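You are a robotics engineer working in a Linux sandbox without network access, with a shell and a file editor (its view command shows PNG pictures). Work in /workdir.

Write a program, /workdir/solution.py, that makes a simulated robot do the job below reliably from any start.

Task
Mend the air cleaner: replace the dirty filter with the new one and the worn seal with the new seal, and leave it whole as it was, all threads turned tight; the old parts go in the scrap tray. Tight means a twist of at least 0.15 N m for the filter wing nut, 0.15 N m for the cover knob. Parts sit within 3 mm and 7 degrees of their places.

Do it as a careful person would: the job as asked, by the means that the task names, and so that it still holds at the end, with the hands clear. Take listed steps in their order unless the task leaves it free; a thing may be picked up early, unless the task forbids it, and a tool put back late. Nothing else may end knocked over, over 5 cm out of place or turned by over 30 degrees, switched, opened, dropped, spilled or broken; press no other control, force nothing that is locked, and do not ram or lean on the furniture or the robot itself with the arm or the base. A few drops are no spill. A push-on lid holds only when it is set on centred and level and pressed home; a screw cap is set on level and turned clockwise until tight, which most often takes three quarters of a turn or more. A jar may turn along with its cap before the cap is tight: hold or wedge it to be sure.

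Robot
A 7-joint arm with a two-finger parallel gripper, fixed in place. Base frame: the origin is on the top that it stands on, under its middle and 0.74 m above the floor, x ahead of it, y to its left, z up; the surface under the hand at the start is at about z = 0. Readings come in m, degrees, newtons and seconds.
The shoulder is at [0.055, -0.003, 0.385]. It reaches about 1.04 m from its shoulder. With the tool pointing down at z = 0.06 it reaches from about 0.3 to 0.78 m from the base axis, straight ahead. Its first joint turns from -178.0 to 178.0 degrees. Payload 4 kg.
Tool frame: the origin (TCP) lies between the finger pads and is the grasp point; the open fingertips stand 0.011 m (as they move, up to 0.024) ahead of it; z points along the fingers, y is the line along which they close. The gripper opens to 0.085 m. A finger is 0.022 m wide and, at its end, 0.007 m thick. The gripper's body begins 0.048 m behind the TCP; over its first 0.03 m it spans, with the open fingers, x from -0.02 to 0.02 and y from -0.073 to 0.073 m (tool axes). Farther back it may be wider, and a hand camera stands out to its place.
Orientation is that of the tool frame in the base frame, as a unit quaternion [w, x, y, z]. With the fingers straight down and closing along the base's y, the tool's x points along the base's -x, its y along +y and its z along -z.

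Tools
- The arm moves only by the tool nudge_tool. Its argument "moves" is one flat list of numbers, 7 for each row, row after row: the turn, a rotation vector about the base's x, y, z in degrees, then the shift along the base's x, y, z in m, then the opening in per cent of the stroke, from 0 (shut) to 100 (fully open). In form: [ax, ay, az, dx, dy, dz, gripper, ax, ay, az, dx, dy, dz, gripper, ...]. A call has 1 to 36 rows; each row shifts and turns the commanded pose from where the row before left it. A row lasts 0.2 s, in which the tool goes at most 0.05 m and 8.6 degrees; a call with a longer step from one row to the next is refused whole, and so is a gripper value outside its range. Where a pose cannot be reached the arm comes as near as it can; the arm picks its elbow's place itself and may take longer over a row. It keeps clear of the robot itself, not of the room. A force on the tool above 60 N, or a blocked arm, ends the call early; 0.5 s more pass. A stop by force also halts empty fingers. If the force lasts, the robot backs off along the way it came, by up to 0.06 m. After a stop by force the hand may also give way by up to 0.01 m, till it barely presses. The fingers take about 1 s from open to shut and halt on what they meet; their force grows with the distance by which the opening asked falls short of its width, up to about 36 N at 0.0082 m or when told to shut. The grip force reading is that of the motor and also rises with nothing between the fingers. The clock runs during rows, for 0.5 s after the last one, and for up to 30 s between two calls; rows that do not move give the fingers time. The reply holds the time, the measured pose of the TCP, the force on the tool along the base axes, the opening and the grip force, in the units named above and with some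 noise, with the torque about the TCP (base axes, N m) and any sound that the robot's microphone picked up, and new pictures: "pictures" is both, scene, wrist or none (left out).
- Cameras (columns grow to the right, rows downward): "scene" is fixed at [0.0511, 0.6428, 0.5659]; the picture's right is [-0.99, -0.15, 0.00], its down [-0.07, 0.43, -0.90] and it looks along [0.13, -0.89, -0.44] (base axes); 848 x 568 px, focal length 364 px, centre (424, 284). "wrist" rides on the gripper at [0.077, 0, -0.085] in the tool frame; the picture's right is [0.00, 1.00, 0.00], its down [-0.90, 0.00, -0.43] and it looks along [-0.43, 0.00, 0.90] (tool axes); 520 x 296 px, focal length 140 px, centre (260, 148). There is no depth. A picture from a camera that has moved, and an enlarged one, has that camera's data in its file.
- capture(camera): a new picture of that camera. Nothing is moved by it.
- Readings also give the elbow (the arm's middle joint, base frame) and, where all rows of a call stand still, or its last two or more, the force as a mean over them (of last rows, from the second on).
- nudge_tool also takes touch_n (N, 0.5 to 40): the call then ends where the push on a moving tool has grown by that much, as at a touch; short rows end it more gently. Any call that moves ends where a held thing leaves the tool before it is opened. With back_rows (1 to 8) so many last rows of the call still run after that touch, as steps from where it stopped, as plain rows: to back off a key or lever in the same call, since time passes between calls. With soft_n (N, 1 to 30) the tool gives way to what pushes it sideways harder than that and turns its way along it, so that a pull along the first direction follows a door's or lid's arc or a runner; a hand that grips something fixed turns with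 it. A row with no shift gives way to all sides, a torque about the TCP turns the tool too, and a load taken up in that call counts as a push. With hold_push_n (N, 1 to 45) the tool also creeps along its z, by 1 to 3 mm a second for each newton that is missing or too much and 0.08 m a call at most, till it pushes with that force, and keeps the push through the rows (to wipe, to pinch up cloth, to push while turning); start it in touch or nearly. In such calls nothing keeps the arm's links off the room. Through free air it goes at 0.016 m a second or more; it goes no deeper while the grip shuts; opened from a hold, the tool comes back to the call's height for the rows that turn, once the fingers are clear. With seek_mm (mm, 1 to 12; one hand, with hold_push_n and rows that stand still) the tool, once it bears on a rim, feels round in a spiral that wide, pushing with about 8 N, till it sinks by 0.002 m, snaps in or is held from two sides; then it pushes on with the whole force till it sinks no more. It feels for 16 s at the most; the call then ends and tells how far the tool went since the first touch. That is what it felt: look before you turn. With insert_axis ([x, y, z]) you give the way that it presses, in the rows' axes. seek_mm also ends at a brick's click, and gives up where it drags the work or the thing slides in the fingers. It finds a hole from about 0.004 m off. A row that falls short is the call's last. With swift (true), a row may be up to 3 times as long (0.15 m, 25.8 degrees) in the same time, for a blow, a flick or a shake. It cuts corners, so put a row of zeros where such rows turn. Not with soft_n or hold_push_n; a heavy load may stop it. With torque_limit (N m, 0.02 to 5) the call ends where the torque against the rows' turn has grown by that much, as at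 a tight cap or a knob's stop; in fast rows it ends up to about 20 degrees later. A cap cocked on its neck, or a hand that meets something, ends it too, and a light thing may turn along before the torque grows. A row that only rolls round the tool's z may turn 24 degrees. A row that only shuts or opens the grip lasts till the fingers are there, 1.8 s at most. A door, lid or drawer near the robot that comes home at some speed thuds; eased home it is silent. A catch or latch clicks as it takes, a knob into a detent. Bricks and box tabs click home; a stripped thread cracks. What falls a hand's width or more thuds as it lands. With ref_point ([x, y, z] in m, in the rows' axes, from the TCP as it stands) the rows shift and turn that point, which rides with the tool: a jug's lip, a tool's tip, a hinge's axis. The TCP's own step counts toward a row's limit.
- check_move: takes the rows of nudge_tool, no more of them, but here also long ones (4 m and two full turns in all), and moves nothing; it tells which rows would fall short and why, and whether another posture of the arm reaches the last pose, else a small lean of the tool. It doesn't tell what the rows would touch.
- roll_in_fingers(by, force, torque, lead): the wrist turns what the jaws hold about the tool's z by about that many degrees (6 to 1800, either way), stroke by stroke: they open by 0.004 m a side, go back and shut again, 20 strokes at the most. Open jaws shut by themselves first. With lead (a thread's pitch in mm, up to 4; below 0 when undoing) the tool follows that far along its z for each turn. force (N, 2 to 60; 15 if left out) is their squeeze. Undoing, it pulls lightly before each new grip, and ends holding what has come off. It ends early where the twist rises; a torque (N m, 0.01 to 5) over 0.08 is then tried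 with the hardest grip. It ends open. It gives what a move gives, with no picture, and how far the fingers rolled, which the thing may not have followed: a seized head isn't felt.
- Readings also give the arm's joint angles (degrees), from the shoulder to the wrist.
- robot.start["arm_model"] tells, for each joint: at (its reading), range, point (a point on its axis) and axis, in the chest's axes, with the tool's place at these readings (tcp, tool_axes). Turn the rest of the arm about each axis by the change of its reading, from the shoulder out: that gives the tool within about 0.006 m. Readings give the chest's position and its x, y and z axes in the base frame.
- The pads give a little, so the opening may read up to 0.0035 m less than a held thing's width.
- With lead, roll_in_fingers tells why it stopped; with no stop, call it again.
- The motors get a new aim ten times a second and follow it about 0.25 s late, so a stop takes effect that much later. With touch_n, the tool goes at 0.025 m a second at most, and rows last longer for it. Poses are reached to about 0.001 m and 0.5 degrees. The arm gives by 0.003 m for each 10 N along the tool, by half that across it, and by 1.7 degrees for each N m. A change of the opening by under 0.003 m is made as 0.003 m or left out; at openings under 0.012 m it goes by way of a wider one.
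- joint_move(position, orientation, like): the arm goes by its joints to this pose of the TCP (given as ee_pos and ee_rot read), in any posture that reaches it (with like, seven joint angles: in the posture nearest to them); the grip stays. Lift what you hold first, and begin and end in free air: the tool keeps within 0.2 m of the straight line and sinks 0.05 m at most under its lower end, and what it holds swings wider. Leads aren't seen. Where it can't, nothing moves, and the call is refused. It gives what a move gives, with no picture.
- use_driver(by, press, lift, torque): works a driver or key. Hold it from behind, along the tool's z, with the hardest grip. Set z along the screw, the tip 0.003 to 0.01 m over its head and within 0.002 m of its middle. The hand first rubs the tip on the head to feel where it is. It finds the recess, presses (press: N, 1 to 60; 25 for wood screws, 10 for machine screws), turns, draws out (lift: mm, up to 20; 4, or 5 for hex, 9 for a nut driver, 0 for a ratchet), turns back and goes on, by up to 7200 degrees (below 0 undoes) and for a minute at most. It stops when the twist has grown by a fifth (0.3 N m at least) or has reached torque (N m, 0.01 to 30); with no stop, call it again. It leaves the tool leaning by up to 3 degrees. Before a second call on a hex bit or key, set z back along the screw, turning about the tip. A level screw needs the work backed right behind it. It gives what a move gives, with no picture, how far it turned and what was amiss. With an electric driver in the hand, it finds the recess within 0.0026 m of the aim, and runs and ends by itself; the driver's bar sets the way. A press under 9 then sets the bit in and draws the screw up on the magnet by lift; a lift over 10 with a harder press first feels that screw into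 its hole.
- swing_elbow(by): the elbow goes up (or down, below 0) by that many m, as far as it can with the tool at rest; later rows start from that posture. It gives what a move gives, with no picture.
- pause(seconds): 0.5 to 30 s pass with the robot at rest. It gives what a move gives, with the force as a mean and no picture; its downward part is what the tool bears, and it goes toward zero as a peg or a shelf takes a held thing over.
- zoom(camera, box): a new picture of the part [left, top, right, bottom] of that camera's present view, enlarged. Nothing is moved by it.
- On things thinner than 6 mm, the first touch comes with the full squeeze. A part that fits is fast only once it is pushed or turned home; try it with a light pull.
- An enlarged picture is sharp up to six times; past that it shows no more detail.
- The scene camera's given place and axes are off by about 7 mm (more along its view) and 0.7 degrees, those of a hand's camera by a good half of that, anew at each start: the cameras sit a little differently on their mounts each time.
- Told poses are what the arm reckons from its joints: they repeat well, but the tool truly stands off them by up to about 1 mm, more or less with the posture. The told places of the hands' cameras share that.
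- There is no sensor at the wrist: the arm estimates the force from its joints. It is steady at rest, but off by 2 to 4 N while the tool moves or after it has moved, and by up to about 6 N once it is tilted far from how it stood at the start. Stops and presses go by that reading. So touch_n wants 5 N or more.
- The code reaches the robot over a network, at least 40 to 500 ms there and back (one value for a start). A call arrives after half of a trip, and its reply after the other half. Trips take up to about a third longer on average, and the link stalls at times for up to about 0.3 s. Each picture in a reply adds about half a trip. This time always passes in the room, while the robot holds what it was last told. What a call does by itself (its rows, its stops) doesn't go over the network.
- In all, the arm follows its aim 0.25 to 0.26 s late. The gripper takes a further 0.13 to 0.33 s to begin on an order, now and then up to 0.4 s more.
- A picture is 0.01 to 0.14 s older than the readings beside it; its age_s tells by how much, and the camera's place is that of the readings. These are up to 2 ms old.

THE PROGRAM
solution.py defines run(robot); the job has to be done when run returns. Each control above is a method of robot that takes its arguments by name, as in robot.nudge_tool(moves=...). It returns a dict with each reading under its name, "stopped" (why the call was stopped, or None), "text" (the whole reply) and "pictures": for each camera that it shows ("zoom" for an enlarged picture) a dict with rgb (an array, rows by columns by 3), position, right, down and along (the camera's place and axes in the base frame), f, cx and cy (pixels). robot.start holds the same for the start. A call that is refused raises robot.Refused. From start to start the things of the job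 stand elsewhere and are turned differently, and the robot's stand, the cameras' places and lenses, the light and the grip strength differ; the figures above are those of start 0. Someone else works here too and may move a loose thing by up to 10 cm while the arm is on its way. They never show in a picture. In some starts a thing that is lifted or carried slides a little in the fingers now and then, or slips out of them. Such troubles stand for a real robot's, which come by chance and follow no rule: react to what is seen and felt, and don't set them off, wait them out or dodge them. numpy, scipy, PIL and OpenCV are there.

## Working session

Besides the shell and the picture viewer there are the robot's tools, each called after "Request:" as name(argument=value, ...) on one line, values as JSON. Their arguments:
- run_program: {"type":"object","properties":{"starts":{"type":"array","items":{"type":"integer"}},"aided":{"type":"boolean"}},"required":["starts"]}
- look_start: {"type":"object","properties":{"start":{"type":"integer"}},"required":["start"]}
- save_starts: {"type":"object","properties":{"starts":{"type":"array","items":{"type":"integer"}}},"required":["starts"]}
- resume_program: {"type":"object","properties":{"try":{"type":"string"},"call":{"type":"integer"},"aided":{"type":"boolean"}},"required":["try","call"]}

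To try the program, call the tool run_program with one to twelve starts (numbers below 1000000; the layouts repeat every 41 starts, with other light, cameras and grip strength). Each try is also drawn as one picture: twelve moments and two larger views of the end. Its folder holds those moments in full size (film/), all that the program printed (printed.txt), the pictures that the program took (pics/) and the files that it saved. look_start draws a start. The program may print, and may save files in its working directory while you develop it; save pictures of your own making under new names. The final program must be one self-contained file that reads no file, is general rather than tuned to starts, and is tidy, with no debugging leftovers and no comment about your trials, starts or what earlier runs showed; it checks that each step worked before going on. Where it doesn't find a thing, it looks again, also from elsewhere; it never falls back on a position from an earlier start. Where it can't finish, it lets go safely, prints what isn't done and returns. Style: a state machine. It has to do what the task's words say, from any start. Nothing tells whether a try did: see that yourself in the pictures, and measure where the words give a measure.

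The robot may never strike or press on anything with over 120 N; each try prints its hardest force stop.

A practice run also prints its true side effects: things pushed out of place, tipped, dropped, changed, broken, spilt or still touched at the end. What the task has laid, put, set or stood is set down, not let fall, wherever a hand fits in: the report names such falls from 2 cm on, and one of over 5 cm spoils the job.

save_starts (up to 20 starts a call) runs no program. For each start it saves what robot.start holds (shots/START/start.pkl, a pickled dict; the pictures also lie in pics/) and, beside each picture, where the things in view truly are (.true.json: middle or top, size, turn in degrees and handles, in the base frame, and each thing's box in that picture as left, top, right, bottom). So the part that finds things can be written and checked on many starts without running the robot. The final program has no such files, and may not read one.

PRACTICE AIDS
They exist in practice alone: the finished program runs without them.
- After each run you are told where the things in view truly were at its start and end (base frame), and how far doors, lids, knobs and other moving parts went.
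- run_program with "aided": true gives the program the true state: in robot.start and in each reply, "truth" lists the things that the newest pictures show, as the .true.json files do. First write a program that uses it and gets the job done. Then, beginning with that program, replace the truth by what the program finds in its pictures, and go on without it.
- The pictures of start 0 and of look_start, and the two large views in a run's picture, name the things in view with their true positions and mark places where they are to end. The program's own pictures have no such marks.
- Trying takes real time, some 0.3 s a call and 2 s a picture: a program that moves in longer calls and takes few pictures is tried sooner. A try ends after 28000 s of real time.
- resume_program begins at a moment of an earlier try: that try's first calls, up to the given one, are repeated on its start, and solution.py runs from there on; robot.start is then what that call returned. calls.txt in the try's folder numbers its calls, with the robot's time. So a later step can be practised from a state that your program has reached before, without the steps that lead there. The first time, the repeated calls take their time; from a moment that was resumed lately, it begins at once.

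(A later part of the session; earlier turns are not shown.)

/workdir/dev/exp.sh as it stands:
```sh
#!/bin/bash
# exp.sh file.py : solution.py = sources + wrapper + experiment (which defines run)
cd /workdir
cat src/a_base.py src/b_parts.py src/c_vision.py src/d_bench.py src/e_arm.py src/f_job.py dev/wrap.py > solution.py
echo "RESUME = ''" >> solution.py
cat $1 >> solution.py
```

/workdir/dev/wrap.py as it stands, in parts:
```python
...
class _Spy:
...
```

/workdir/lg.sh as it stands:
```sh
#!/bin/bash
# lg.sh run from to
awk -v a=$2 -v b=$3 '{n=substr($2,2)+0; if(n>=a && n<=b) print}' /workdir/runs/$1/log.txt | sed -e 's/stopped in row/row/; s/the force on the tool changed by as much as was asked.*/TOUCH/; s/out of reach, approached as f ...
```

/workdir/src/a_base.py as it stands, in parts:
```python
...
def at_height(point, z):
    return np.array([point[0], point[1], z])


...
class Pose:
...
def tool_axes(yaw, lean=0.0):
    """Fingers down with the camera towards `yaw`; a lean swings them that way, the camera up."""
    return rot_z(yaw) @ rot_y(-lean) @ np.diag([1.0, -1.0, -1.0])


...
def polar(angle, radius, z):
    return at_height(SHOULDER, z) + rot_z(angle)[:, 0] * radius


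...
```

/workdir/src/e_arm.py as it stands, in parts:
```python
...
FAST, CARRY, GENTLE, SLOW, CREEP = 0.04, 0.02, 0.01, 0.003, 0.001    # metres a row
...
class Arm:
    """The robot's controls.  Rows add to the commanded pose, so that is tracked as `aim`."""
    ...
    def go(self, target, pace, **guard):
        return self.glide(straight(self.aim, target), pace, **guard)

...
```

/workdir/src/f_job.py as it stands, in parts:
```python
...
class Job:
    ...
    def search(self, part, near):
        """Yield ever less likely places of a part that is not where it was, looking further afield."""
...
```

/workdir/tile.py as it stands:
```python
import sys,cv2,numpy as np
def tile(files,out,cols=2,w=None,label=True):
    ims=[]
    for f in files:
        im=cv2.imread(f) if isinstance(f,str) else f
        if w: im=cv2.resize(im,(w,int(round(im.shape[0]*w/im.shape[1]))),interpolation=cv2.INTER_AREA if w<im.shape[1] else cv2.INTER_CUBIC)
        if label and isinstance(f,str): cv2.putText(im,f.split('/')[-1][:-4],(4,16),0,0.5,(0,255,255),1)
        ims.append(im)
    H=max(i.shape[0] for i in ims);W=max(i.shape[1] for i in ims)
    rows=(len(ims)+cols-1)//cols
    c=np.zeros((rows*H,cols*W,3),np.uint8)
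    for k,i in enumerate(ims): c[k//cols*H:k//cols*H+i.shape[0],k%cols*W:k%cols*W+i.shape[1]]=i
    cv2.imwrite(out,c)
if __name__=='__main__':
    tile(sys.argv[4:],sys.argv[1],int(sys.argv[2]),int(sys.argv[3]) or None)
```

View /workdir/runs/040_start36/film.png

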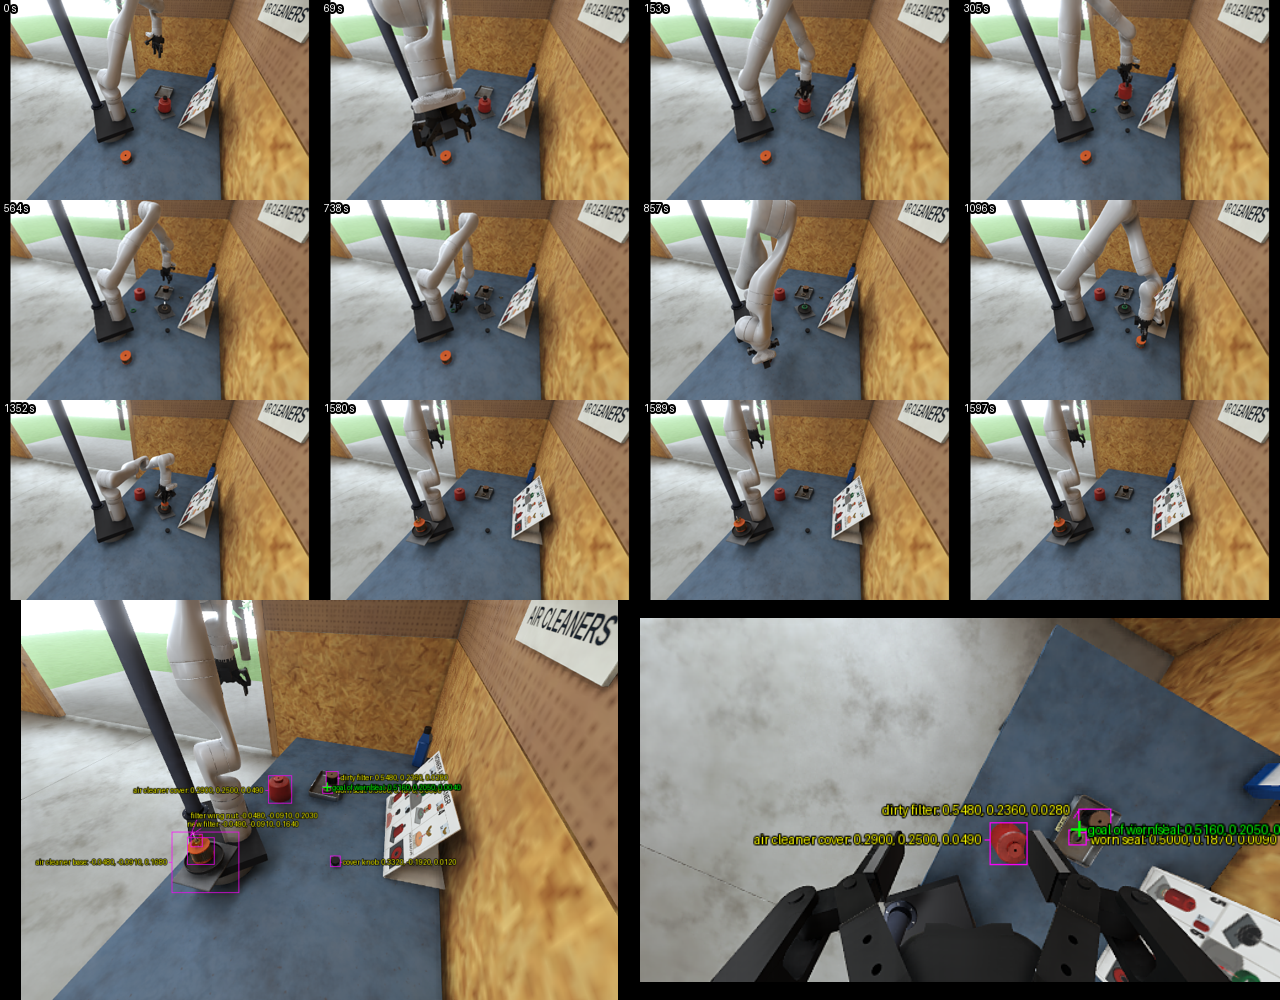

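```bash
cd /workdir && R=runs/040_start36; python tile.py view/a.jpg 4 400 $R/m0027_0*.jpg $R/m0263_*.jpg $R/m0342_*.jpg $R/m0477_*.jpg $R/m0510_*.jpg $R/m0581_*.jpg $R/m0644_*.jpg $R/m0705_*.jpg $R/m0725_*.jpg 2>&1 | tail -1; ls $R/m0027* $R/m0263* $R/m0342*; awk '{n=substr($2,2)+0} n>=753' $R/log.txt | grep -E "SETBACK|STATE (fit|tighten|lift|unscrew|lay)" | cut -c1-150
```

```text
AttributeError: 'NoneType' object has no attribute 'shape'
runs/040_start36/m0263_6.jpg
runs/040_start36/m0342_9.jpg
1274.8 #764 STATE lay_aside wing nut cpu 38
1324.4 #795 STATE fit wing nut cpu 40
1352.2 #807 SETBACK fit Setback out of reach, approached as far as the arm can
1354.9 #809 STATE fit wing nut cpu 40
1431.1 #855 SETBACK fit Setback stopped in row 11: the force on the tool passed its limit at 69 N (the readings are from after the stop); the commande
1579.5 #961 SETBACK find Setback out of reach, approached as far as the arm can
1580.4 #977 SETBACK find Setback no pose of the hand reaches the place
1583.7 #993 SETBACK find Setback no pose of the hand reaches the place
1586.8 #1009 SETBACK find Setback no pose of the hand reaches the place
1589.9 #1025 SETBACK find Setback no pose of the hand reaches the place
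1593.0 #1041 SETBACK find Setback no pose of the hand reaches the placels: cannot access 'runs/040_start36/m0027*': No such file or directory
```

```bash
cd /workdir && R=runs/040_start36; python tile.py view/a.jpg 4 400 $R/m0263_*.jpg $R/m0342_*.jpg $R/m0477_*.jpg $R/m0510_*.jpg $R/m0581_*.jpg $R/m0644_*.jpg $R/m0705_*.jpg $R/m0725_*.jpg 2>&1 | tail -1; ./lg.sh 040_start36 795 872 | grep -v " M " | awk 'NR<32 || NR>44' | cut -c1-150; ./lg.sh 040_start36 1 28 | grep -E " M |SETB"
```

```text
1324.4 #795 STATE fit wing nut cpu 40
1324.4 #796 P [341.3 -6.8 191.1] rel 1 lean 0 cost 0.03
1327.3 #797 n 10 [619.6 80.2 191.8] yaw 7.2 lean 0.1 F [0.0, 0.3, 0.6] T -0.22 w 18.8 ff 40 j 42 144 -63 -155 
1331.3 #798 n 17 [340.9 -7.0 191.1] yaw -0.3 lean -0.1 F [1.0, -0.1, 1.3] T -0.11 w 18.8 ff 40 j 48 145 -33 -140 
1332.5 #799 . swing 0 {'by': 0.3} [341.4 -6.9 191.0] yaw -0.5 lean -0.1 F [-0.4, -0.3, 1.2] T 0.11 w 18.8 ff 40 j 38 153 -30 -149 oor 
1336.7 #801 n 17 [407.2 -5.7 190.7] yaw 89.2 lean 0.1 F [-1.5, 2.8, 1.1] T -0.01 w 18.5 ff 40 j 25 159 -34 -68 
1338.5 #803 n 5 [407.6 -5.9 167.0] yaw 89.2 lean 0.1 F [0.1, 1.8, 0.1] T 0.08 w 18.5 ff 40 j 23 156 -30 -66 
1342.5 #804 n 17 {'tn': 6} [407.7 -5.7 124.0] yaw 89.2 lean 0.1 F [-1.2, -0.3, 1.6] T -0.06 w 18.5 ff 40 j 18 151 -22 -61 
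1344.2 #805 n 9 {'tn': 5} [407.5 -6.1 121.0] yaw 89.2 lean 0.1 F [-1.3, 0.4, 0.5] T 0.08 w 18.5 ff 40 j 17 150 -21 -60 row 6: TOUCH
1345.7 #806 n 5 {'tn': 5} [407.5 -6.1 121.0] yaw 89.2 lean 0.1 F [-0.9, 0.9, 1.4] T 0.06 w 18.5 ff 40 j 17 150 -21 -60 row 4: TOUCH
1352.2 #807 n 28 [407.1 -5.5 120.4] yaw -76.8 lean 0.0 F [-3.9, 1.3, 3.5] T -0.06 w 18.5 ff 39 j 113 95 -114 -175 oor 
1352.2 #807 SETBACK fit Setback oorr as the arm can
1352.2 #808 truth [0.407, -0.006, 0.103] 0 [0.094, 0.112] stud [ 0.4075 -0.0059 0. ]
1352.2 #808 STATE recover wing nut cpu 40
1354.9 #809 n 10 [407.6 -5.1 190.3] yaw -76.8 lean 0.0 F [-0.2, 1.6, -13.3] T -0.15 w 17.5 ff 40 j 114 107 -107 -175 
1354.9 #809 STATE fit wing nut cpu 40
1354.9 #810 P [341.2 -7.4 191.1] rel 1 lean 0 cost 0.03
1358.7 #811 n 15 [341.7 -7.0 190.2] yaw -1.0 lean 0.0 F [-0.4, 0.6, -11.7] T -0.1 w 17.5 ff 40 j 107 115 -88 -95 
1362.1 #812 . swing 0 {'by': 0.3} [340.9 -6.9 189.2] yaw -1.1 lean -0.2 F [0.1, 0.5, -14.0] T 0.03 w 17.2 ff 40 j 40 151 -30 -148 oor 
1363.3 #813 n 3 [341.8 -7.5 192.2] yaw -0.6 lean 0.3 F [-1.5, 1.8, -13.1] T -0.1 w 17.2 ff 40 j 39 151 -30 -147 
1363.3 #815 P [341.2 -7.4 320.0] rel 1 lean 0 cost 0.00
1367.2 #816 n 15 [341.3 -7.6 321.4] yaw -0.6 lean -0.0 F [-1.3, 2.9, -11.1] T -0.16 w 17.2 ff 40 j 91 167 -58 -159 
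1368.6 #817 n 3 [341.2 -7.9 321.3] yaw -0.7 lean 0.1 F [-1.5, 1.8, -10.5] T -0.13 w 17.2 ff 40 j 93 165 -58 -157 
1371.2 #819 n 9 [420.3 -5.6 420.7] yaw -0.9 lean 9.8 F [-1.7, 0.5, -13.1] T -0.19 w 17.2 ff 40 j 108 152 -74 -145 
1373.3 #820 . swing 0 {'by': 0.3} [419.4 -6.4 420.1] yaw -0.9 lean 10.1 F [-1.2, 1.4, -12.4] T 0.01 w 17.2 ff 40 j 108 170 -66 -167 oor 
1377.0 #822 n 14 [420.7 -215.7 420.4] yaw -30.7 lean 15.1 F [-2.3, 0.6, -11.6] T 0.07 w 17.2 ff 40 j 97 146 -69 -144 
1379.4 #823 . swing 0 {'by': 0.3} [420.5 -215.5 420.0] yaw -30.8 lean 15.1 F [-0.3, 0.2, -12.8] T -0.12 w 17.2 ff 40 j 70 168 -60 -167 oor 
1380.8 #824 n 3 [420.5 -215.5 420.0] yaw -30.8 lean 15.1 F [-0.4, 0.3, -13.0] T -0.12 w 17.2 ff 40 j 70 168 -60 -167 
1385.7 #826 n 17 [580.0 -9.6 419.9] yaw -1.1 lean 28.0 F [-0.5, 2.3, -13.5] T -0.12 w 17.2 ff 40 j 81 139 -53 -144 
1387.6 #827 . swing 0 {'by': 0.3} [581.3 -9.6 420.7] yaw -1.0 lean 28.1 F [1.3, 1.7, -11.5] T -0.13 w 17.2 ff 40 j 47 161 -44 -163 oor 
1388.8 #828 n 3 [579.4 -8.7 419.7] yaw -1.1 lean 27.9 F [0.5, 2.0, -13.1] T -0.13 w 17.2 ff 40 j 51 160 -44 -162 
1412.4 #845 . check row 7, 8, 9, 10, 11, 12, 13, 14, 15, 16, 17, 18, 19, 20, 21, 22, 23, 24, 25 (row 7: joint 7 at its end (1 is at the shoulder); sho
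1412.4 #846 . check row 7, 8, 9, 10, 11, 12, 13, 14, 15, 16, 17, 18, 19, 20, 21, 22, 23, 24, 25 (row 7: joint 7 at its end (1 is at the shoulder); sho
1412.4 #847 . check row 7, 8, 9, 10, 11, 12, 13, 14, 15, 16, 17, 18, 19, 20, 21, 22, 23, 24, 25 (row 7: joint 6, 7 at its end (1 is at the shoulder); 
1412.4 #848 . check row 7, 8, 9, 10, 11, 12, 13, 14, 15, 16, 17, 18, 19, 20, 21, 22, 23, 24, 25 (row 7: joint 6, 7 at its end (1 is at the shoulder); 
1412.4 #849 . check row 15, 16, 17, 18, 19, 20, 21, 22, 23, 24, 25 (row 15: the arm would meet the robot's body; short by 0.037 m and 6.0 degrees; ano
1412.4 #850 . check row 18, 19, 20, 21, 22, 23, 24, 25 (row 18: the arm would meet the robot's body; short by 0.032 m and 5.0 degrees; no clear postur
1412.4 #851 P [-62.6 -99.7 197.4] rel 176 lean 45 cost 75.79
1416.9 #852 n 11 [338.9 -493.4 357.1] yaw -93.5 lean -0.2 F [-0.3, 1.4, -13.8] T -0.12 w 5.6 ff 39 j 96 113 -107 -175 
1423.5 #853 n 30 [-131.2 -396.1 358.0] yaw 62.3 lean 0.1 F [-1.6, 0.1, -13.2] T -0.05 w 5.3 ff 39 j 65 151 -76 26 
1428.3 #854 n 21 [-62.6 -99.1 357.5] yaw 34.5 lean 45.2 F [0.9, 3.7, -14.1] T -0.16 w 5.3 ff 39 j 70 169 -98 31 
1431.1 #855 n 11 [-60.7 -98.3 228.3] yaw 34.1 lean 47.5 F [-0.1, 3.1, -10.2] T -0.17 w 5.3 ff 38 j 58 157 -81 39 row 11: the force on the tool passed 
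1431.1 #855 SETBACK fit Setback row 11: the force on the tool passed its limit at 69 N (the readings are from after the stop); the commanded pose is n
1431.1 #856 truth [-0.049, -0.091, 0.203] 1 [0.194, 0.212] stud [ 0.0522 -0.0165 0. ]
1431.1 #856 STATE recover wing nut cpu 42
1432.8 #857 n 1 [-60.5 -98.7 228.5] yaw 34.2 lean 48.0 F [0.4, 2.4, 1.8] T -0.09 w 58.7 ff 0 j 58 157 -82 39 
1432.8 #857 STATE choose wing nut cpu 42
1432.8 #857 STATE find wing nut cpu 42
1432.8 #858 . check row 17, 18, 19, 20, 21, 22, 23, 24, 25, 26, 27, 28, 29, 30, 31 (row 17: joint 6, 7 at its end (1 is at the shoulder); short by 0.0
1432.8 #859 . check row 17, 18, 19, 20, 21, 22, 23, 24, 25, 26, 27, 28, 29, 30, 31 (row 17: joint 6, 7 at its end (1 is at the shoulder); short by 0.0
1432.8 #860 . check row 18, 19, 20, 21, 22, 23, 24, 25, 26, 27, 28, 29, 30, 31 (row 18: joint 6, 7 at its end (1 is at the shoulder); short by 0.018 m
1432.8 #861 . check row 17, 18, 19, 20, 21, 22, 23, 24, 25, 26, 27, 28, 29, 30, 31 (row 17: joint 6, 7 at its end (1 is at the shoulder); short by 0.0
1432.8 #862 . check row 17, 18, 19, 20, 21, 22, 23, 24, 25, 26, 27, 28, 29, 30, 31 (row 17: joint 6, 7 at its end (1 is at the shoulder); short by 0.0
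1432.8 #863 . check row 17, 18, 19, 20, 21, 22, 23, 24, 25, 26, 27, 28, 29, 30, 31 (row 17: joint 6, 7 at its end (1 is at the shoulder); short by 0.0
1432.8 #864 P [23.0 105.2 320.0] rel 141 lean 45 cost 2.11
1435.8 #865 n 5 [-61.3 -99.1 346.0] yaw 34.1 lean 47.8 F [0.9, 2.9, -0.2] T -0.15 w 58.7 ff 0 j 67 168 -97 33 
1440.2 #866 n 15 [192.0 -334.9 346.4] yaw 109.8 lean 0.5 F [0.1, 0.4, -0.4] T -0.01 w 58.7 ff 0 j 52 167 -65 13 
1444.3 #867 n 14 [393.7 42.4 346.5] yaw 174.3 lean 0.2 F [-0.8, 1.4, 0.7] T -0.02 w 58.7 ff 0 j 29 175 -62 -7 
1448.3 #868 n 16 [23.4 104.1 346.1] yaw -110.1 lean 45.3 F [-2.1, 0.2, 3.0] T 0.06 w 58.7 ff 0 j -7 171 -87 -10 
1449.5 #869 n 3 [23.4 104.2 319.3] yaw -110.1 lean 45.4 F [-2.0, -0.8, 2.0] T 0.11 w 58.7 ff 0 j -7 171 -81 -10 
1450.6 #870 n 3 [22.7 105.6 319.5] yaw -110.1 lean 45.3 F [-2.9, -1.5, 2.8] T 0.17 w 58.7 ff 0 j -7 171 -81 -10 
1450.6 #872 . check row 18, 19, 20, 21, 22, 23, 24, 25, 26, 27, 28, 29, 30, 31 (row 18: joint 6, 7 at its end (1 is at the shoulder); short by 0.042 m
 8.5 #6 M spot cover [414.3 1.9] 0.71 [377.1 -72.4] 0.61 [395.7 -35.2] 0.46 TRUE [0.407, -0.005, 0.079]
 20.4 #15 M spot cover [414.3 26.6] 0.93 [408.1 -16.7] 0.85 [451.4 -152.8] 0.39 TRUE [0.407, -0.005, 0.079]
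 39.4 #27 SETBACK survey Setback the cover does not look as it should
```

View /workdir/view/a.jpg

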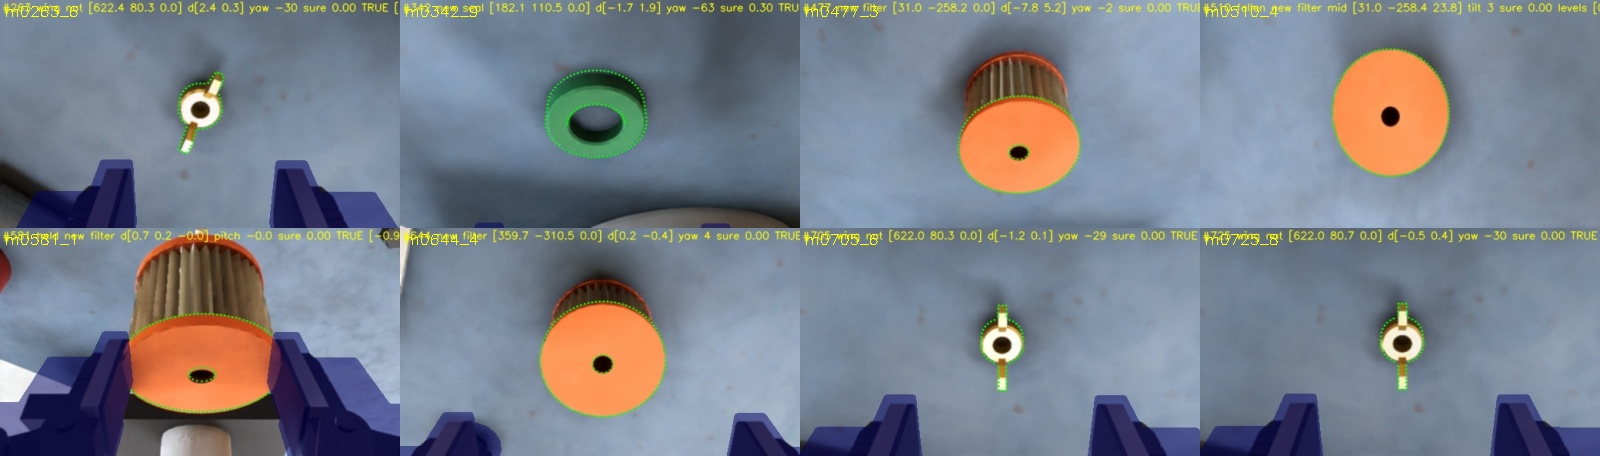

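```bash
cd /workdir && for r in 040_start36 040_start6 040_start0 040_start31 040_start25 040_start8 040_start3 040_start14; do python - $r <<'EOF'
import sys,re
L=open(f"runs/{sys.argv[1]}/log.txt").read().splitlines(); prev=None; out=[]
for i,l in enumerate(L):
    m=re.search(r"j3567 (-?\d+) (-?\d+) (-?\d+) (-?\d+)",l)
    if m:
        j=list(map(int,m.groups())); f=abs(j[1])>100
        if prev is not None and f!=prev: out.append(l.split()[1]+("F" if f else "u"))
        prev=f
print(sys.argv[1],out)
EOF
done; ./lg.sh 040_start6 300 330 | grep -v " M " | cut -c1-135; ./lg.sh 040_start25 1 14 | cut -c1-200 | grep -v truth | head -12
```

```text
040_start36 ['#449F', '#462u', '#464F', '#524u', '#528F', '#762u', '#764F', '#807u', '#809F', '#924u', '#928F']
040_start6 ['#297F', '#347u', '#348F', '#349u', '#357F', '#361u', '#365F', '#369u', '#374F', '#376u', '#380F', '#463u', '#468F', '#471u', '#474F', '#518u', '#522F', '#524u', '#527F', '#531u', '#535F', '#578u', '#582F', '#584u', '#588F', '#591u', '#595F', '#638u', '#642F', '#645u', '#648F', '#652u', '#655F', '#758u', '#762F', '#806u', '#809F', '#812u', '#816F', '#820u', '#824F', '#866u', '#870F', '#873u', '#876F', '#879u', '#882F']
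040_start0 []
040_start31 []
040_start25 []
040_start8 []
040_start3 ['#315F', '#324u']
040_start14 []
 607.3 #300 n 3 [409.0 -280.2 184.4] yaw -38.5 lean 0.1 F [0.5, -0.5, 0.8] T -0.11 w 59.8 ff 0 j -12 -168 -41 169 
 607.3 #301 STATE choose new filter cpu 15
 607.3 #301 STATE pick_up new filter cpu 15
 609.0 #302 n 1 [409.0 -280.2 184.2] yaw -38.5 lean 0.1 F [0.7, -0.7, 0.6] T -0.12 w 83.0 ff 0 j -12 -168 -41 169 
 609.0 #303 P [631.2 -482.8 55.7] rel 0 lean 15 cost 0.00
 612.1 #304 n 10 [631.9 -483.1 178.6] yaw -40.0 lean 15.0 F [0.6, 0.0, 1.3] T -0.02 w 83.0 ff 0 j -37 -139 -60 162 
 613.6 #305 . swing 0 {'by': 0.3} [631.2 -482.9 179.7] yaw -40.1 lean 15.0 F [0.5, -1.9, 0.8] T -0.07 w 83.0 ff 0 j -21 -156 -57 169 oo
 615.9 #306 n 8 [631.0 -483.0 119.5] yaw -40.1 lean 15.0 F [-0.4, -1.4, 2.7] T 0.1 w 83.0 ff 0 j -33 -140 -54 162 
 618.1 #308 n 7 [636.6 -480.9 76.9] yaw -40.0 lean 15.0 F [-0.8, -1.0, 2.1] T -0.01 w 83.0 ff 0 j -33 -139 -51 161 
 619.3 #309 n 3 [636.6 -480.9 78.1] yaw -40.0 lean 15.1 F [0.2, -1.8, 2.4] T -0.07 w 83.0 ff 0 j -33 -139 -51 161 
 621.3 #310 n 7 {'tn': 6} [637.0 -481.1 56.3] yaw -40.0 lean 15.1 F [-0.4, -0.2, 0.9] T -0.02 w 83.0 ff 0 j -33 -138 -49 160 
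 623.4 #311 n 1 [636.8 -481.1 56.5] yaw -40.1 lean 15.0 F [-0.3, -0.7, 1.3] T 0.0 w 57.5 ff 43 j -33 -138 -49 160 
 625.0 #312 n 5 [636.8 -481.3 75.9] yaw -40.2 lean 15.1 F [0.5, 0.4, 0.8] T -0.13 w 57.5 ff 43 j -33 -138 -51 160 
 625.0 #313 STATE fit new filter cpu 15
 625.0 #314 P [408.7 -280.0 227.0] rel 0 lean 0 cost 0.00
 628.1 #315 n 10 [636.9 -481.0 227.3] yaw -40.1 lean 15.0 F [1.1, -0.5, 1.1] T -0.06 w 57.5 ff 43 j -38 -141 -66 164 
 632.3 #316 n 18 [408.8 -280.1 227.3] yaw -38.6 lean 0.0 F [0.4, -0.2, -0.7] T -0.14 w 57.5 ff 43 j -45 -146 -55 150 
 633.9 #317 . swing 0 {'by': 0.3} [408.8 -280.4 227.3] yaw -38.8 lean 0.0 F [0.4, -0.9, 1.7] T -0.06 w 57.5 ff 43 j -23 -163 -49 164 oo
 633.9 #319 P [461.0 -320.9 95.6] rel 0 lean 15 cost 0.00
 636.1 #320 n 6 [461.5 -321.4 226.7] yaw -38.8 lean 15.1 F [-0.6, -0.7, 1.4] T 0.02 w 57.5 ff 43 j -32 -145 -34 149 
 637.3 #321 n 3 [461.6 -321.1 220.5] yaw -38.8 lean 15.0 F [0.2, -1.0, 1.6] T 0.1 w 57.5 ff 43 j -32 -144 -34 149 
 639.1 #323 n 5 [461.2 -320.4 196.4] yaw -38.8 lean 15.0 F [-1.0, 0.1, 3.1] T 0.02 w 57.5 ff 43 j -29 -141 -30 146 
 645.8 #324 n 30 {'tn': 6} [461.1 -321.2 113.5] yaw -38.8 lean 15.0 F [0.0, -1.0, 2.4] T 0.0 w 57.5 ff 43 j -17 -133 -17 137 
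 648.2 #325 n 9 {'tn': 5} [461.1 -321.1 108.8] yaw -38.8 lean 15.1 F [-0.4, -0.7, 4.9] T 0.0 w 57.5 ff 43 j -17 -133 -16 136 
 649.4 #326 n 1 [461.2 -321.2 107.8] yaw -38.8 lean 15.0 F [0.2, -0.3, 1.7] T 0.0 w 72.4 ff 0 j -16 -132 -16 136 
 649.4 #326 STATE choose new filter cpu 15
 649.4 #326 STATE press new filter cpu 15
 651.2 #327 n 6 [460.9 -321.5 184.2] yaw -38.8 lean 15.1 F [-0.7, 0.2, 2.3] T -0.18 w 72.4 ff 0 j -28 -140 -28 144 
 652.9 #328 n 5 [463.7 -323.1 183.0] yaw -38.6 lean 0.3 F [0.1, 0.1, 1.4] T -0.03 w 72.4 ff 0 j -38 -145 -55 152 
 654.5 #329 . swing 0 {'by': 0.3} [463.5 -323.1 183.1] yaw -38.6 lean 0.3 F [-0.9, -1.2, 0.7] T -0.02 w 72.4 ff 0 j -17 -164 -49 167 oo
 655.7 #330 n 3 [463.7 -323.4 180.8] yaw -38.6 lean 0.3 F [-0.7, -1.1, 1.9] T -0.05 w 72.4 ff 0 j -20 -161 -50 164 
 1.0 #1 n 1 [-107.5 447.2 297.8] yaw -179.9 lean 0.1 F [0.0, 0.0, 0.0] T 0.0 w 85.3 ff 0 j -20 11 62 60 
 2.8 #2 n 6 [-107.7 447.5 325.3] yaw -179.9 lean 0.2 F [-3.1, -0.1, -1.6] T 0.04 w 85.3 ff 0 j -27 14 67 57 row 4: the arm was blocked (arm near the robot's body); the co
 2.8 #2 SETBACK survey Setback row 4: the arm was blocked (arm near the robot's body); the commanded pose is now the measured one
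 2.8 #3 STATE recover knob cpu 0
 2.8 #3 STATE survey knob cpu 0
 4.3 #4 n 1 [-106.9 447.2 323.7] yaw -179.9 lean 0.1 F [-2.9, 0.1, -1.0] T 0.1 w 85.3 ff 0 j -27 14 67 57 
 5.5 #5 n 5 [-107.7 446.7 334.0] yaw -179.9 lean 0.2 F [-1.3, 0.0, -1.0] T -0.1 w 85.3 ff 0 j -28 14 69 57 row 3: the arm was blocked (arm near the robot's body); the com
 5.5 #5 SETBACK survey Setback row 3: the arm was blocked (arm near the robot's body); the commanded pose is now the measured one
 5.5 #6 STATE recover knob cpu 0
 5.5 #6 STATE survey knob cpu 0
 6.9 #7 n 1 [-107.3 446.9 332.9] yaw -179.9 lean 0.1 F [-1.8, 0.1, -1.0] T -0.11 w 85.3 ff 0 j -28 14 68 57 
 8.2 #8 n 5 [-107.7 447.1 344.0] yaw -179.9 lean 0.2 F [-1.0, -2.0, -1.2] T 0.01 w 85.3 ff 0 j -28 14 70 57 row 3: the arm was blocked (arm near the robot's body); the co
```

```bash
cd /workdir && ./lg.sh 040_start8 360 388 | cut -c1-160; ./lg.sh 040_start14 462 488 | cut -c1-160
```

```text
 691.8 #360 M base [236.3 589.4 0.0] d[0.2 0.1] yaw 0 sure 0.97 TRUE [-0.3 -0.4 0.5] tilt 0
 696.0 #361 n 17 [235.6 589.3 190.7] yaw 163.4 lean -0.1 F [0.6, -0.8, -0.2] T -0.02 w 18.8 ff 25 j -45 40 71 66 
 698.4 #362 . swing 0 {'by': 0.3} [235.6 589.3 191.1] yaw 163.3 lean -0.1 F [-0.6, 0.8, -0.9] T 0.03 w 18.8 ff 25 j -2 2 63 88 oor 
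 698.4 #363 M held wing nut d[-4.8 0.1 8.3] pitch -0.0 sure 0.60 TRUE [1.3 0.4 -0.5] tilt 0
 700.0 #364 n 4 [231.0 591.4 174.6] yaw 163.3 lean -0.1 F [-0.5, -1.1, 0.5] T 0.07 w 18.8 ff 25 j -2 2 61 87 
 701.2 #365 n 3 [231.0 591.4 174.9] yaw 163.3 lean -0.1 F [-0.4, -1.1, 0.2] T 0.09 w 18.8 ff 24 j -2 2 61 88 
 703.4 #366 n 17 {'tn': 6} [231.1 590.4 162.5] yaw 163.3 lean -0.1 F [-1.8, -0.9, 1.1] T -0.07 w 18.8 ff 25 j -2 2 59 87 row 8: TOUCH
 704.9 #367 n 18 {'tn': 6} [231.1 590.5 162.4] yaw 163.3 lean -0.1 F [-2.0, -1.4, 0.3] T -0.06 w 18.8 ff 24 j -2 2 59 87 row 5: TOUCH
 710.3 #368 n 3 {'hold_push_n': 8, 'seek_mm': 3, 'insert_axis': [0, 0, -1]} [230.9 591.5 154.3] yaw 163.3 lean 0.0 F [-1.7, -2.1, 2.1] T -0.03 w 17.7 ff 25 j -3
 710.3 #368 text time: 710.3 | ee_pos: [0.2309, 0.5915, 0.1543] | ee_rot: [0.0, 0.145, 0.989, 0.002] | force: [-1.7, -2.1, 2.1] | mean force: [-1.21, -1.94, 6.6
 711.7 #369 n 10 {'tn': 6} [230.7 591.7 154.3] yaw 163.3 lean 0.0 F [-2.2, -0.8, 1.9] T -0.02 w 17.7 ff 25 j -3 3 59 87 row 4: TOUCH
 713.1 #370 n 13 {'tn': 6} [230.8 591.6 154.3] yaw 163.3 lean 0.0 F [-2.4, -1.7, 0.8] T -0.05 w 17.7 ff 25 j -3 3 59 87 row 4: TOUCH
 722.4 #371 n 3 {'hold_push_n': 8, 'seek_mm': 3, 'insert_axis': [0, 0, -1]} [223.1 591.5 121.1] yaw 163.4 lean 0.3 F [0.6, -1.5, 1.5] T 0.02 w 17.1 ff 25 j -4 4
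 722.4 #371 text time: 722.4 | ee_pos: [0.2231, 0.5915, 0.1211] | ee_rot: [-0.002, 0.144, 0.99, 0.002] | force: [0.6, -1.5, 1.5] | mean force: [-2.03, -1.53, 5.
 728.6 #372 n 28 [240.8 588.6 124.1] yaw -17.0 lean 0.6 F [6.9, 0.6, 1.7] T -0.05 w 17.1 ff 25 j 36 -35 61 -68 
 730.7 #373 n 8 {'tn': 8} [238.7 587.8 131.0] yaw -16.9 lean 0.5 F [5.5, 0.8, -4.7] T -0.03 w 17.1 ff 26 j 36 -35 62 -68 
 730.7 #373 SETBACK fit Setback the thread of the wing nut does not take
 730.7 #374 truth [0.243, 0.586, 0.113] 62 [0.09, 0.137] stud [0.2311 0.5901 0. ]
 730.7 #374 STATE recover wing nut cpu 17
 733.2 #375 n 9 [233.1 588.9 199.7] yaw -16.4 lean -0.0 F [-2.4, -2.8, -0.2] T -0.12 w 17.1 ff 25 j 38 -33 69 -69 
 733.2 #375 STATE fit wing nut cpu 17
 733.2 #376 P [214.5 525.1 199.3] rel 0 lean 0 cost 0.00
 737.6 #377 n 18 [214.4 525.5 198.9] yaw 73.7 lean -0.3 F [-1.6, 1.2, 1.0] T -0.1 w 17.1 ff 25 j 17 -14 56 11 
 737.6 #378 M base [234.4 587.0 0.0] d[3.3 -3.2] yaw 0 sure 0.96 TRUE [-0.4 0.0 0.5] tilt 0
 741.8 #379 n 17 [229.2 588.6 199.3] yaw 163.6 lean 0.0 F [-0.7, 0.4, -1.2] T -0.02 w 17.1 ff 25 j -4 3 64 87 
 741.8 #380 M held wing nut d[3.2 -0.4 -6.7] pitch -0.0 sure 0.72 TRUE [9.7 -0.0 -8.5] tilt 59
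 743.9 #381 n 6 [232.6 588.1 168.0] yaw 163.4 lean 0.0 F [-2.4, -2.4, 1.6] T 0.05 w 17.1 ff 25 j -4 3 60 87 
 746.2 #382 n 17 {'tn': 6} [232.2 588.3 155.1] yaw 163.4 lean -0.0 F [-2.1, 0.0, 1.8] T 0.0 w 17.1 ff 25 j -4 4 59 87 row 9: TOUCH
 747.8 #383 n 17 {'tn': 6} [232.1 588.1 155.0] yaw 163.4 lean 0.0 F [-2.4, 0.3, 2.6] T -0.06 w 17.1 ff 25 j -4 4 58 87 row 5: TOUCH
 754.3 #384 n 3 {'hold_push_n': 8, 'seek_mm': 3, 'insert_axis': [0, 0, -1]} [231.2 586.4 154.8] yaw 163.0 lean 0.1 F [-0.9, -1.5, 1.4] T -0.05 w 17.1 ff 25 j -4
 754.3 #384 text time: 754.3 | ee_pos: [0.2312, 0.5864, 0.1548] | ee_rot: [0.001, 0.148, 0.989, 0.015] | force: [-0.9, -1.5, 1.4] | mean force: [-3.26, -2.55, 8
 755.7 #385 n 12 {'tn': 6} [231.3 586.6 154.7] yaw 163.0 lean -0.0 F [-0.3, -0.3, 2.2] T -0.1 w 17.1 ff 25 j -5 4 55 86 row 4: TOUCH
 757.2 #386 n 17 {'tn': 6} [231.3 586.7 154.7] yaw 163.0 lean 0.2 F [-0.2, -2.5, 0.4] T -0.1 w 17.1 ff 25 j -5 4 56 86 row 5: TOUCH
 764.6 #387 n 3 {'hold_push_n': 8, 'seek_mm': 3, 'insert_axis': [0, 0, -1]} [231.5 587.8 154.6] yaw 163.2 lean -0.2 F [-0.9, -0.7, -0.6] T -0.06 w 17.1 ff 24 j 
 764.6 #387 text time: 764.6 | ee_pos: [0.2315, 0.5878, 0.1546] | ee_rot: [0.002, 0.146, 0.989, 0.004] | force: [-0.9, -0.7, -0.6] | mean force: [-1.31, -1.66, 
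 764.6 #387 SETBACK fit Setback the wing nut does not go on
 764.6 #388 truth [0.227, 0.589, 0.137] 59 [0.114, 0.16] stud [0.2344 0.587 0. ]
 764.6 #388 STATE recover wing nut cpu 17
 930.8 #462 n 10 [60.3 520.4 197.5] yaw 90.2 lean 0.0 F [-0.2, 1.0, -2.2] T 0.11 w 29.5 ff 44 j -12 10 52 -8 
 933.3 #463 n 9 [190.3 510.9 197.2] yaw 76.0 lean -0.1 F [-2.0, 1.9, -2.2] T -0.06 w 29.5 ff 44 j -8 7 52 -5 
 933.3 #464 M cover [205.6 575.0 30.0] d[0.0 0.2] yaw -1 sure 0.98 TRUE [0.4 0.0 0.0] tilt 0
 937.6 #465 n 17 [205.1 575.0 196.9] yaw 165.7 lean 0.0 F [-0.3, 0.0, 0.1] T 0.05 w 29.5 ff 44 j -30 27 64 72 
 937.6 #466 M held knob d[-0.0 -0.0 0.0] pitch -0.0 sure 0.65 TRUE [0.9 -0.3 -0.3] tilt 0
 939.5 #467 n 5 [204.9 574.9 172.4] yaw 165.6 lean 0.0 F [-0.7, 1.2, -1.1] T 0.17 w 29.5 ff 44 j -30 27 61 71 
 941.0 #468 n 4 {'tn': 6} [204.7 575.0 169.6] yaw 165.6 lean 0.0 F [-0.4, 0.9, -1.1] T 0.15 w 29.5 ff 44 j -30 27 61 71 
 943.1 #469 n 9 {'tn': 5} [205.4 575.1 166.5] yaw 165.6 lean 0.0 F [-1.7, 0.9, 0.7] T 0.16 w 29.5 ff 44 j -29 28 60 71 row 7: TOUCH
 944.9 #470 n 6 {'tn': 5} [205.4 575.1 166.5] yaw 165.6 lean 0.0 F [-1.0, 1.0, 0.6] T 0.16 w 29.5 ff 44 j -29 28 60 71 row 6: TOUCH
 951.1 #471 n 28 [205.4 574.7 169.1] yaw -14.1 lean 0.0 F [0.4, 1.1, -0.1] T 0.05 w 29.5 ff 44 j 13 -12 58 -81 
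 953.3 #472 n 8 {'tn': 8} [205.4 574.8 179.5] yaw -14.1 lean 0.0 F [-1.8, 1.7, -2.4] T -0.01 w 29.5 ff 44 j 13 -12 59 -81 
 953.3 #472 SETBACK fit Setback the thread of the knob does not take
 953.3 #473 truth [0.205, 0.575, 0.159] 5 [0.146, 0.172] stud [0.2056 0.575 0. ]
 953.3 #473 STATE recover knob cpu 18
 955.0 #474 n 4 [205.7 575.1 196.9] yaw -14.1 lean 0.0 F [-0.3, 1.2, -2.3] T 0.06 w 29.5 ff 44 j 13 -11 61 -81 
 955.0 #474 STATE fit knob cpu 18
 955.0 #475 P [190.2 511.3 196.7] rel 0 lean 0 cost 0.00
 959.4 #476 n 18 [188.8 510.9 196.8] yaw 76.0 lean 0.1 F [-1.7, 2.6, -3.7] T -0.02 w 29.5 ff 44 j -10 8 52 -6 
 960.8 #477 n 3 [189.4 510.9 196.9] yaw 75.9 lean 0.1 F [-1.4, 1.6, -1.0] T -0.03 w 29.5 ff 44 j -10 8 52 -6 
 960.8 #478 M cover [205.2 575.2 30.0] d[-0.4 0.2] yaw -0 sure 0.95 TRUE [-0.2 -0.2 0.0] tilt 0
 965.1 #479 n 17 [203.5 575.3 196.3] yaw 165.7 lean -0.1 F [-2.2, 1.6, -3.3] T -0.02 w 29.5 ff 44 j -30 27 64 72 
 966.4 #480 n 3 [204.3 574.6 196.6] yaw 165.7 lean -0.1 F [-3.0, 2.4, -1.5] T 0.01 w 29.5 ff 43 j -30 27 64 72 
 966.4 #481 M held knob d[0.2 0.0 0.0] pitch -0.0 sure 0.63 TRUE [0.0 -0.7 0.4] tilt 5
 968.3 #482 n 5 [204.5 574.9 172.6] yaw 165.7 lean -0.1 F [0.3, 1.6, 0.0] T 0.14 w 29.5 ff 44 j -30 28 61 71 
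 969.7 #483 n 4 {'tn': 6} [204.2 575.2 169.9] yaw 165.7 lean -0.1 F [-1.1, 1.0, -0.3] T 0.1 w 29.5 ff 44 j -30 28 61 71 
 972.1 #484 n 9 {'tn': 5} [204.8 575.1 166.6] yaw 165.7 lean 0.0 F [-0.1, 2.9, 1.0] T 0.05 w 29.5 ff 44 j -30 28 61 71 row 9: TOUCH
 973.9 #485 n 6 {'tn': 5} [204.7 575.0 166.6] yaw 165.7 lean 0.0 F [0.5, 3.0, 4.6] T 0.04 w 29.5 ff 44 j -30 28 60 71 
 980.2 #486 n 28 [207.7 573.5 167.5] yaw -14.0 lean 0.3 F [3.2, 0.6, -1.8] T 0.11 w 29.5 ff 44 j 13 -11 57 -81 
 982.0 #487 n 1 [207.2 573.6 167.3] yaw -14.0 lean 0.3 F [-3.0, 2.2, -1.7] T 0.08 w 49.5 ff 0 j 13 -12 57 -81 
 985.5 #488 n 13 [205.9 574.8 160.3] yaw 166.0 lean 0.0 F [-1.0, 0.1, -2.5] T 0.05 w 49.5 ff 0 j -51 48 68 60 
```

```bash
cd /workdir && cat dev/x_flip.py | head -40; grep -l "joint" runs/*/log.txt | xargs grep -h "\. joint" | cut -c1-260 | head -8; ./lg.sh 040_start6 283 299 | grep -v " M " | cut -c1-135;  ./lg.sh 040_start36 443 465 | grep -v " M " | cut -c1-135 | head -12
```

```text
def run(robot):
    arm = Arm(_Spy(robot)); arm.opening = 0.041
    P = Pose(polar(-20, 0.45, 0.42), tool_axes(-20)); arm.go(Pose(at_height(arm.aim.p, 0.42), arm.aim.R), FAST)
    Q = Pose(polar(-20, 0.62, 0.42), tool_axes(-20, 50))
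    for w in swings(arm.aim, Q, 0): arm.glide(w, FAST)
    def jm(T, **k):
        x, y, z, w = Rotation.from_matrix(T.R).as_quat()
        try:
            r = robot.joint_move(position=T.p.round(4).tolist(), orientation=[w, x, y, z], **k)
            print("OK", k, r["joint angles"], r["time"]); arm.reading = r; arm.aim = arm.pose; return True
        except robot.Refused as e: print("no", k, e)
    arm.reading = robot.swing_elbow(by=0.3); q = arm.reading["joint angles"]; print(q, arm.reading["time"])
    jm(Q, like=[-20, q[1], 0, q[3], 0, 5, 0]) or jm(Q, like=[20, q[1], 0, q[3], 0, 5, 0]) or jm(P, like=[-20, 10, 0, 90, 0, 70, 0]) or jm(P) or jm(Q.moved(UP * 0.05))
 568.2 #283 n 11 [852.1 -447.1 204.9] yaw -29.5 lean 50.0 F [0.2, 0.1, 0.8] T -0.06 w 43.2 ff 6 j -2 7 14 -5 
 574.4 #284 n 28 [409.2 -280.6 204.6] yaw -38.4 lean 0.0 F [-1.0, 0.5, 2.2] T -0.07 w 43.2 ff 5 j -6 4 44 -4 
 574.4 #286 P [460.5 -314.4 54.6] rel -30 lean 50 cost 0.06
 577.2 #287 n 9 [395.7 -150.0 204.7] yaw -75.7 lean 0.0 F [-1.2, -1.6, 1.4] T -0.19 w 43.2 ff 5 j 3 -2 36 -49 
 580.4 #288 n 13 [460.6 -314.7 205.2] yaw -68.5 lean 49.9 F [-0.8, -0.9, 0.7] T 0.12 w 43.2 ff 6 j 62 19 -18 -79 
 584.6 #289 . swing 0 {'by': 0.3} [460.5 -314.8 205.0] yaw -68.6 lean 49.9 F [0.1, 0.2, 1.7] T -0.03 w 43.2 ff 6 j 12 -57 -36 7 oor 
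 586.0 #290 n 4 [460.9 -314.5 189.4] yaw -68.6 lean 49.8 F [0.1, 0.3, 2.1] T 0.01 w 43.2 ff 5 j 11 -55 -38 4 
 587.8 #292 n 5 [461.0 -314.7 165.5] yaw -68.5 lean 49.9 F [-0.9, 0.6, 2.6] T 0.09 w 43.2 ff 6 j 9 -52 -41 0 
 595.2 #293 n 34 {'tn': 6} [460.9 -314.3 72.3] yaw -68.6 lean 49.8 F [1.4, -0.2, 2.6] T -0.18 w 45.6 ff 18 j 5 -45 -50 -11 
 596.6 #294 n 1 [460.9 -314.3 72.3] yaw -68.6 lean 49.8 F [1.3, 0.0, 2.8] T -0.18 w 59.8 ff 0 j 5 -45 -50 -11 
 596.6 #294 STATE choose new seal cpu 14
 596.6 #294 STATE check new seal cpu 14
 598.8 #295 n 8 [461.1 -313.8 185.9] yaw -68.6 lean 49.8 F [0.6, 0.5, 1.0] T -0.26 w 59.8 ff 0 j 11 -54 -38 3 
 598.8 #296 P [408.7 -279.8 184.0] rel 0 lean 0 cost 0.00
 602.2 #297 n 9 [395.7 -149.4 185.7] yaw -76.1 lean -0.1 F [-0.3, 0.6, 1.4] T 0.0 w 59.8 ff 0 j -25 -157 -35 105 
 604.2 #298 n 7 [408.8 -280.2 185.6] yaw -38.5 lean 0.1 F [-0.4, -0.3, 1.1] T -0.01 w 59.8 ff 0 j -38 -146 -47 149 
 606.1 #299 . swing 0 {'by': 0.3} [409.1 -279.7 185.7] yaw -38.5 lean 0.1 F [0.1, -1.9, 2.9] T 0.03 w 59.8 ff 0 j -8 -172 -41 173 oor 
 800.5 #443 n 7 [365.7 -307.7 42.0] yaw -14.3 lean 30.0 F [1.4, 1.6, 2.9] T -0.07 w 70.9 ff 0 j 4 43 -37 2 
 802.3 #444 n 6 {'tn': 6} [365.8 -308.2 26.7] yaw -14.3 lean 30.0 F [0.7, 1.3, 2.3] T -0.08 w 70.9 ff 0 j 5 41 -39 4 
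 803.7 #445 n 1 [365.6 -308.1 26.9] yaw -14.3 lean 30.0 F [0.2, 1.8, 2.8] T -0.1 w 42.9 ff 6 j 5 41 -39 4 
 805.3 #446 n 5 [365.9 -307.6 46.7] yaw -14.3 lean 30.1 F [-1.4, 2.4, 1.7] T -0.21 w 42.9 ff 6 j 4 43 -36 2 
 805.3 #447 STATE fit new seal cpu 23
 805.3 #448 P [341.6 -6.8 202.9] rel 1 lean 0 cost 0.00
 808.4 #449 n 10 [365.7 -308.3 203.2] yaw -14.4 lean 30.0 F [0.7, -1.4, 0.6] T -0.03 w 42.9 ff 6 j -26 101 -8 -58 
 811.0 #450 n 10 [289.6 -194.7 203.2] yaw 4.8 lean -0.2 F [0.1, 1.5, -0.5] T -0.09 w 42.9 ff 6 j 23 165 -32 -118 
 814.2 #451 n 13 [341.3 -6.7 203.1] yaw -0.5 lean -0.0 F [-1.1, 1.6, -0.3] T 0.04 w 42.9 ff 6 j 43 153 -33 -148 
 815.5 #452 . swing 0 {'by': 0.3} [341.8 -7.1 203.3] yaw -0.5 lean -0.0 F [0.2, -0.3, 0.1] T 0.08 w 42.9 ff 6 j 31 160 -31 -156 oor 
 815.5 #454 . check row 25 (row 25: joint 7 at its end (1 is at the shoulder); short by 0.09 m and 0.0 degrees; another posture of the 
 815.5 #455 P [405.5 -8.3 58.5] rel 61 lean 28 cost 0.25
```

```bash
cd /workdir && cat > dev/x_flip.py <<'EOF'
def run(robot):
    arm = Arm(_Spy(robot))
    arm.go(Pose(at_height(arm.aim.p, 0.42), arm.aim.R), FAST)
    print([(j["range"]) for j in robot.start["arm_model"]["joints"]] if "joints" in robot.start["arm_model"] else str(robot.start["arm_model"])[:900])
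    def jm(T, **k):
        x, y, z, w = Rotation.from_matrix(T.R).as_quat()
        try:
            r = robot.joint_move(position=T.p.round(4).tolist(), orientation=[w, x, y, z], **k)
            print("OK", r["joint angles"], r["time"], r["stopped"]); arm.reading = r; arm.aim = arm.pose; return True
        except robot.Refused as e: print("no", str(e)[:200])
    for z, r, lean in ((0.42, 0.45, 0), (0.36, 0.5, 20), (0.33, 0.55, 30)):
        P = Pose(polar(-40, r, z), tool_axes(-40, lean))
        arm.go(P, FAST); q = arm.reading["joint angles"]; print(q, arm.reading["time"])
        if jm(P, like=[*q[:4], 170, -q[5], -170]):
            q = arm.reading["joint angles"]; jm(P, like=[*q[:4], 0, -q[5], 0])
EOF
dev/exp.sh dev/x_flip.py
```

```text
(no output)
```

Request:
run_program(starts=[6], aided=true)

```text
start 6: the program ran to its end; ended at 77 s after 10 calls; force stops 0; side effects: none; picture: runs/041_start6/film.png
truly, at the start (base frame, m): air cleaner base middle [0.464, -0.322, 0.069], turned -28.0 degrees; new seal middle [0.86, -0.451, 0.005], turned -123.0 degrees; new filter middle [0.639, -0.482, 0.024], turned -158.0 degrees; air cleaner cover middle [0.464, -0.322, 0.079], turned -28.0 degrees; cover knob middle [0.464, -0.322, 0.139], turned -28.0 degrees; scrap tray top [0.325, -0.085, 0.004], turned -45.0 degrees
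truly, at the end (base frame, m): air cleaner base middle [0.464, -0.322, 0.069], turned -28.0 degrees; new seal middle [0.86, -0.451, 0.005], turned -123.0 degrees; new filter middle [0.639, -0.482, 0.024], turned -158.0 degrees; air cleaner cover middle [0.464, -0.322, 0.079], turned -28.0 degrees; cover knob middle [0.464, -0.322, 0.139], turned -28.0 degrees; scrap tray top [0.325, -0.085, 0.004], turned -45.0 degrees; air cleaner leaflet middle [0.595, -0.065, 0.133], turned -42.0 degrees; scrap tray middle [0.325, -0.085, 0.015], turned -45.0 degrees
{'at': [-73.83, 24.18, 1.27, 96.01, -0.59, 59.8, -104.75], 'range': [[-175.0, 175.0], [-126.0, 126.0], [-175.0, 175.0], [2.0, 145.0], [-175.0, 175.0], [-117.0, 117.0], [-175.0, 175.0]], 'point': [[0.06, 0.0, -0.1283], [0.0548, -0.0015, 0.0], [0.0727, -0.086, 0.192], [0.1029, -0.1672, 0.3838], [0.1548, -0.3398, 0.2789], [0.1782, -0.4283, 0.2257], [0.1783, -0.4283, 0.0582]], 'axis': [[0.0, 0.0, 1.0], [0.9604, 0.2785, 0.0], [-0.1141, 0.3935, -0.9122], [0.9658, 0.259, -0.0091], [-0.2194, 0.8361, 0.5028], [0.9672, 0.254, -0.0002], [0.0002, 0.0003, 1.0]], 'slides': [False, False, False, False, False, False, False], 'tcp': [0.1783, -0.4283, -0.0838], 'tool_axes': [[-1.0, 0.0007, 0.0002], [0.0007, 1.0, -0.0003], [-0.0002, -0.0003, -1.0]]}
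[-59.7, 22.2, -29.9, 79.4, 11.3, 81.4, -10.2] 6.4
OK [-24.6, 19.7, 22.6, 80.9, 172.2, -80.8, -172.7] 19.1 None
OK [-26.6, 19.6, 19.8, 80.8, -6.6, 80.6, 6.2] 31.9 None
[-25.7, 15.7, 18.7, 101.1, -8.5, 44.5, 8.0] 33.5
OK [-21.6, 15.6, 23.7, 101.9, 169.3, -43.8, -170.2] 46.0 None
OK [-25.5, 15.6, 18.6, 101.4, -7.9, 43.9, 7.3] 56.4 None
[-28.9, 19.5, 15.0, 106.5, -14.2, 25.4, 12.9] 57.8
OK [-5.3, 23.8, 47.6, 107.5, 138.2, -31.3, -142.9] 67.4 None
OK [-22.4, 19.9, 23.4, 107.1, -20.6, 25.6, 18.9] 76.7 None
```

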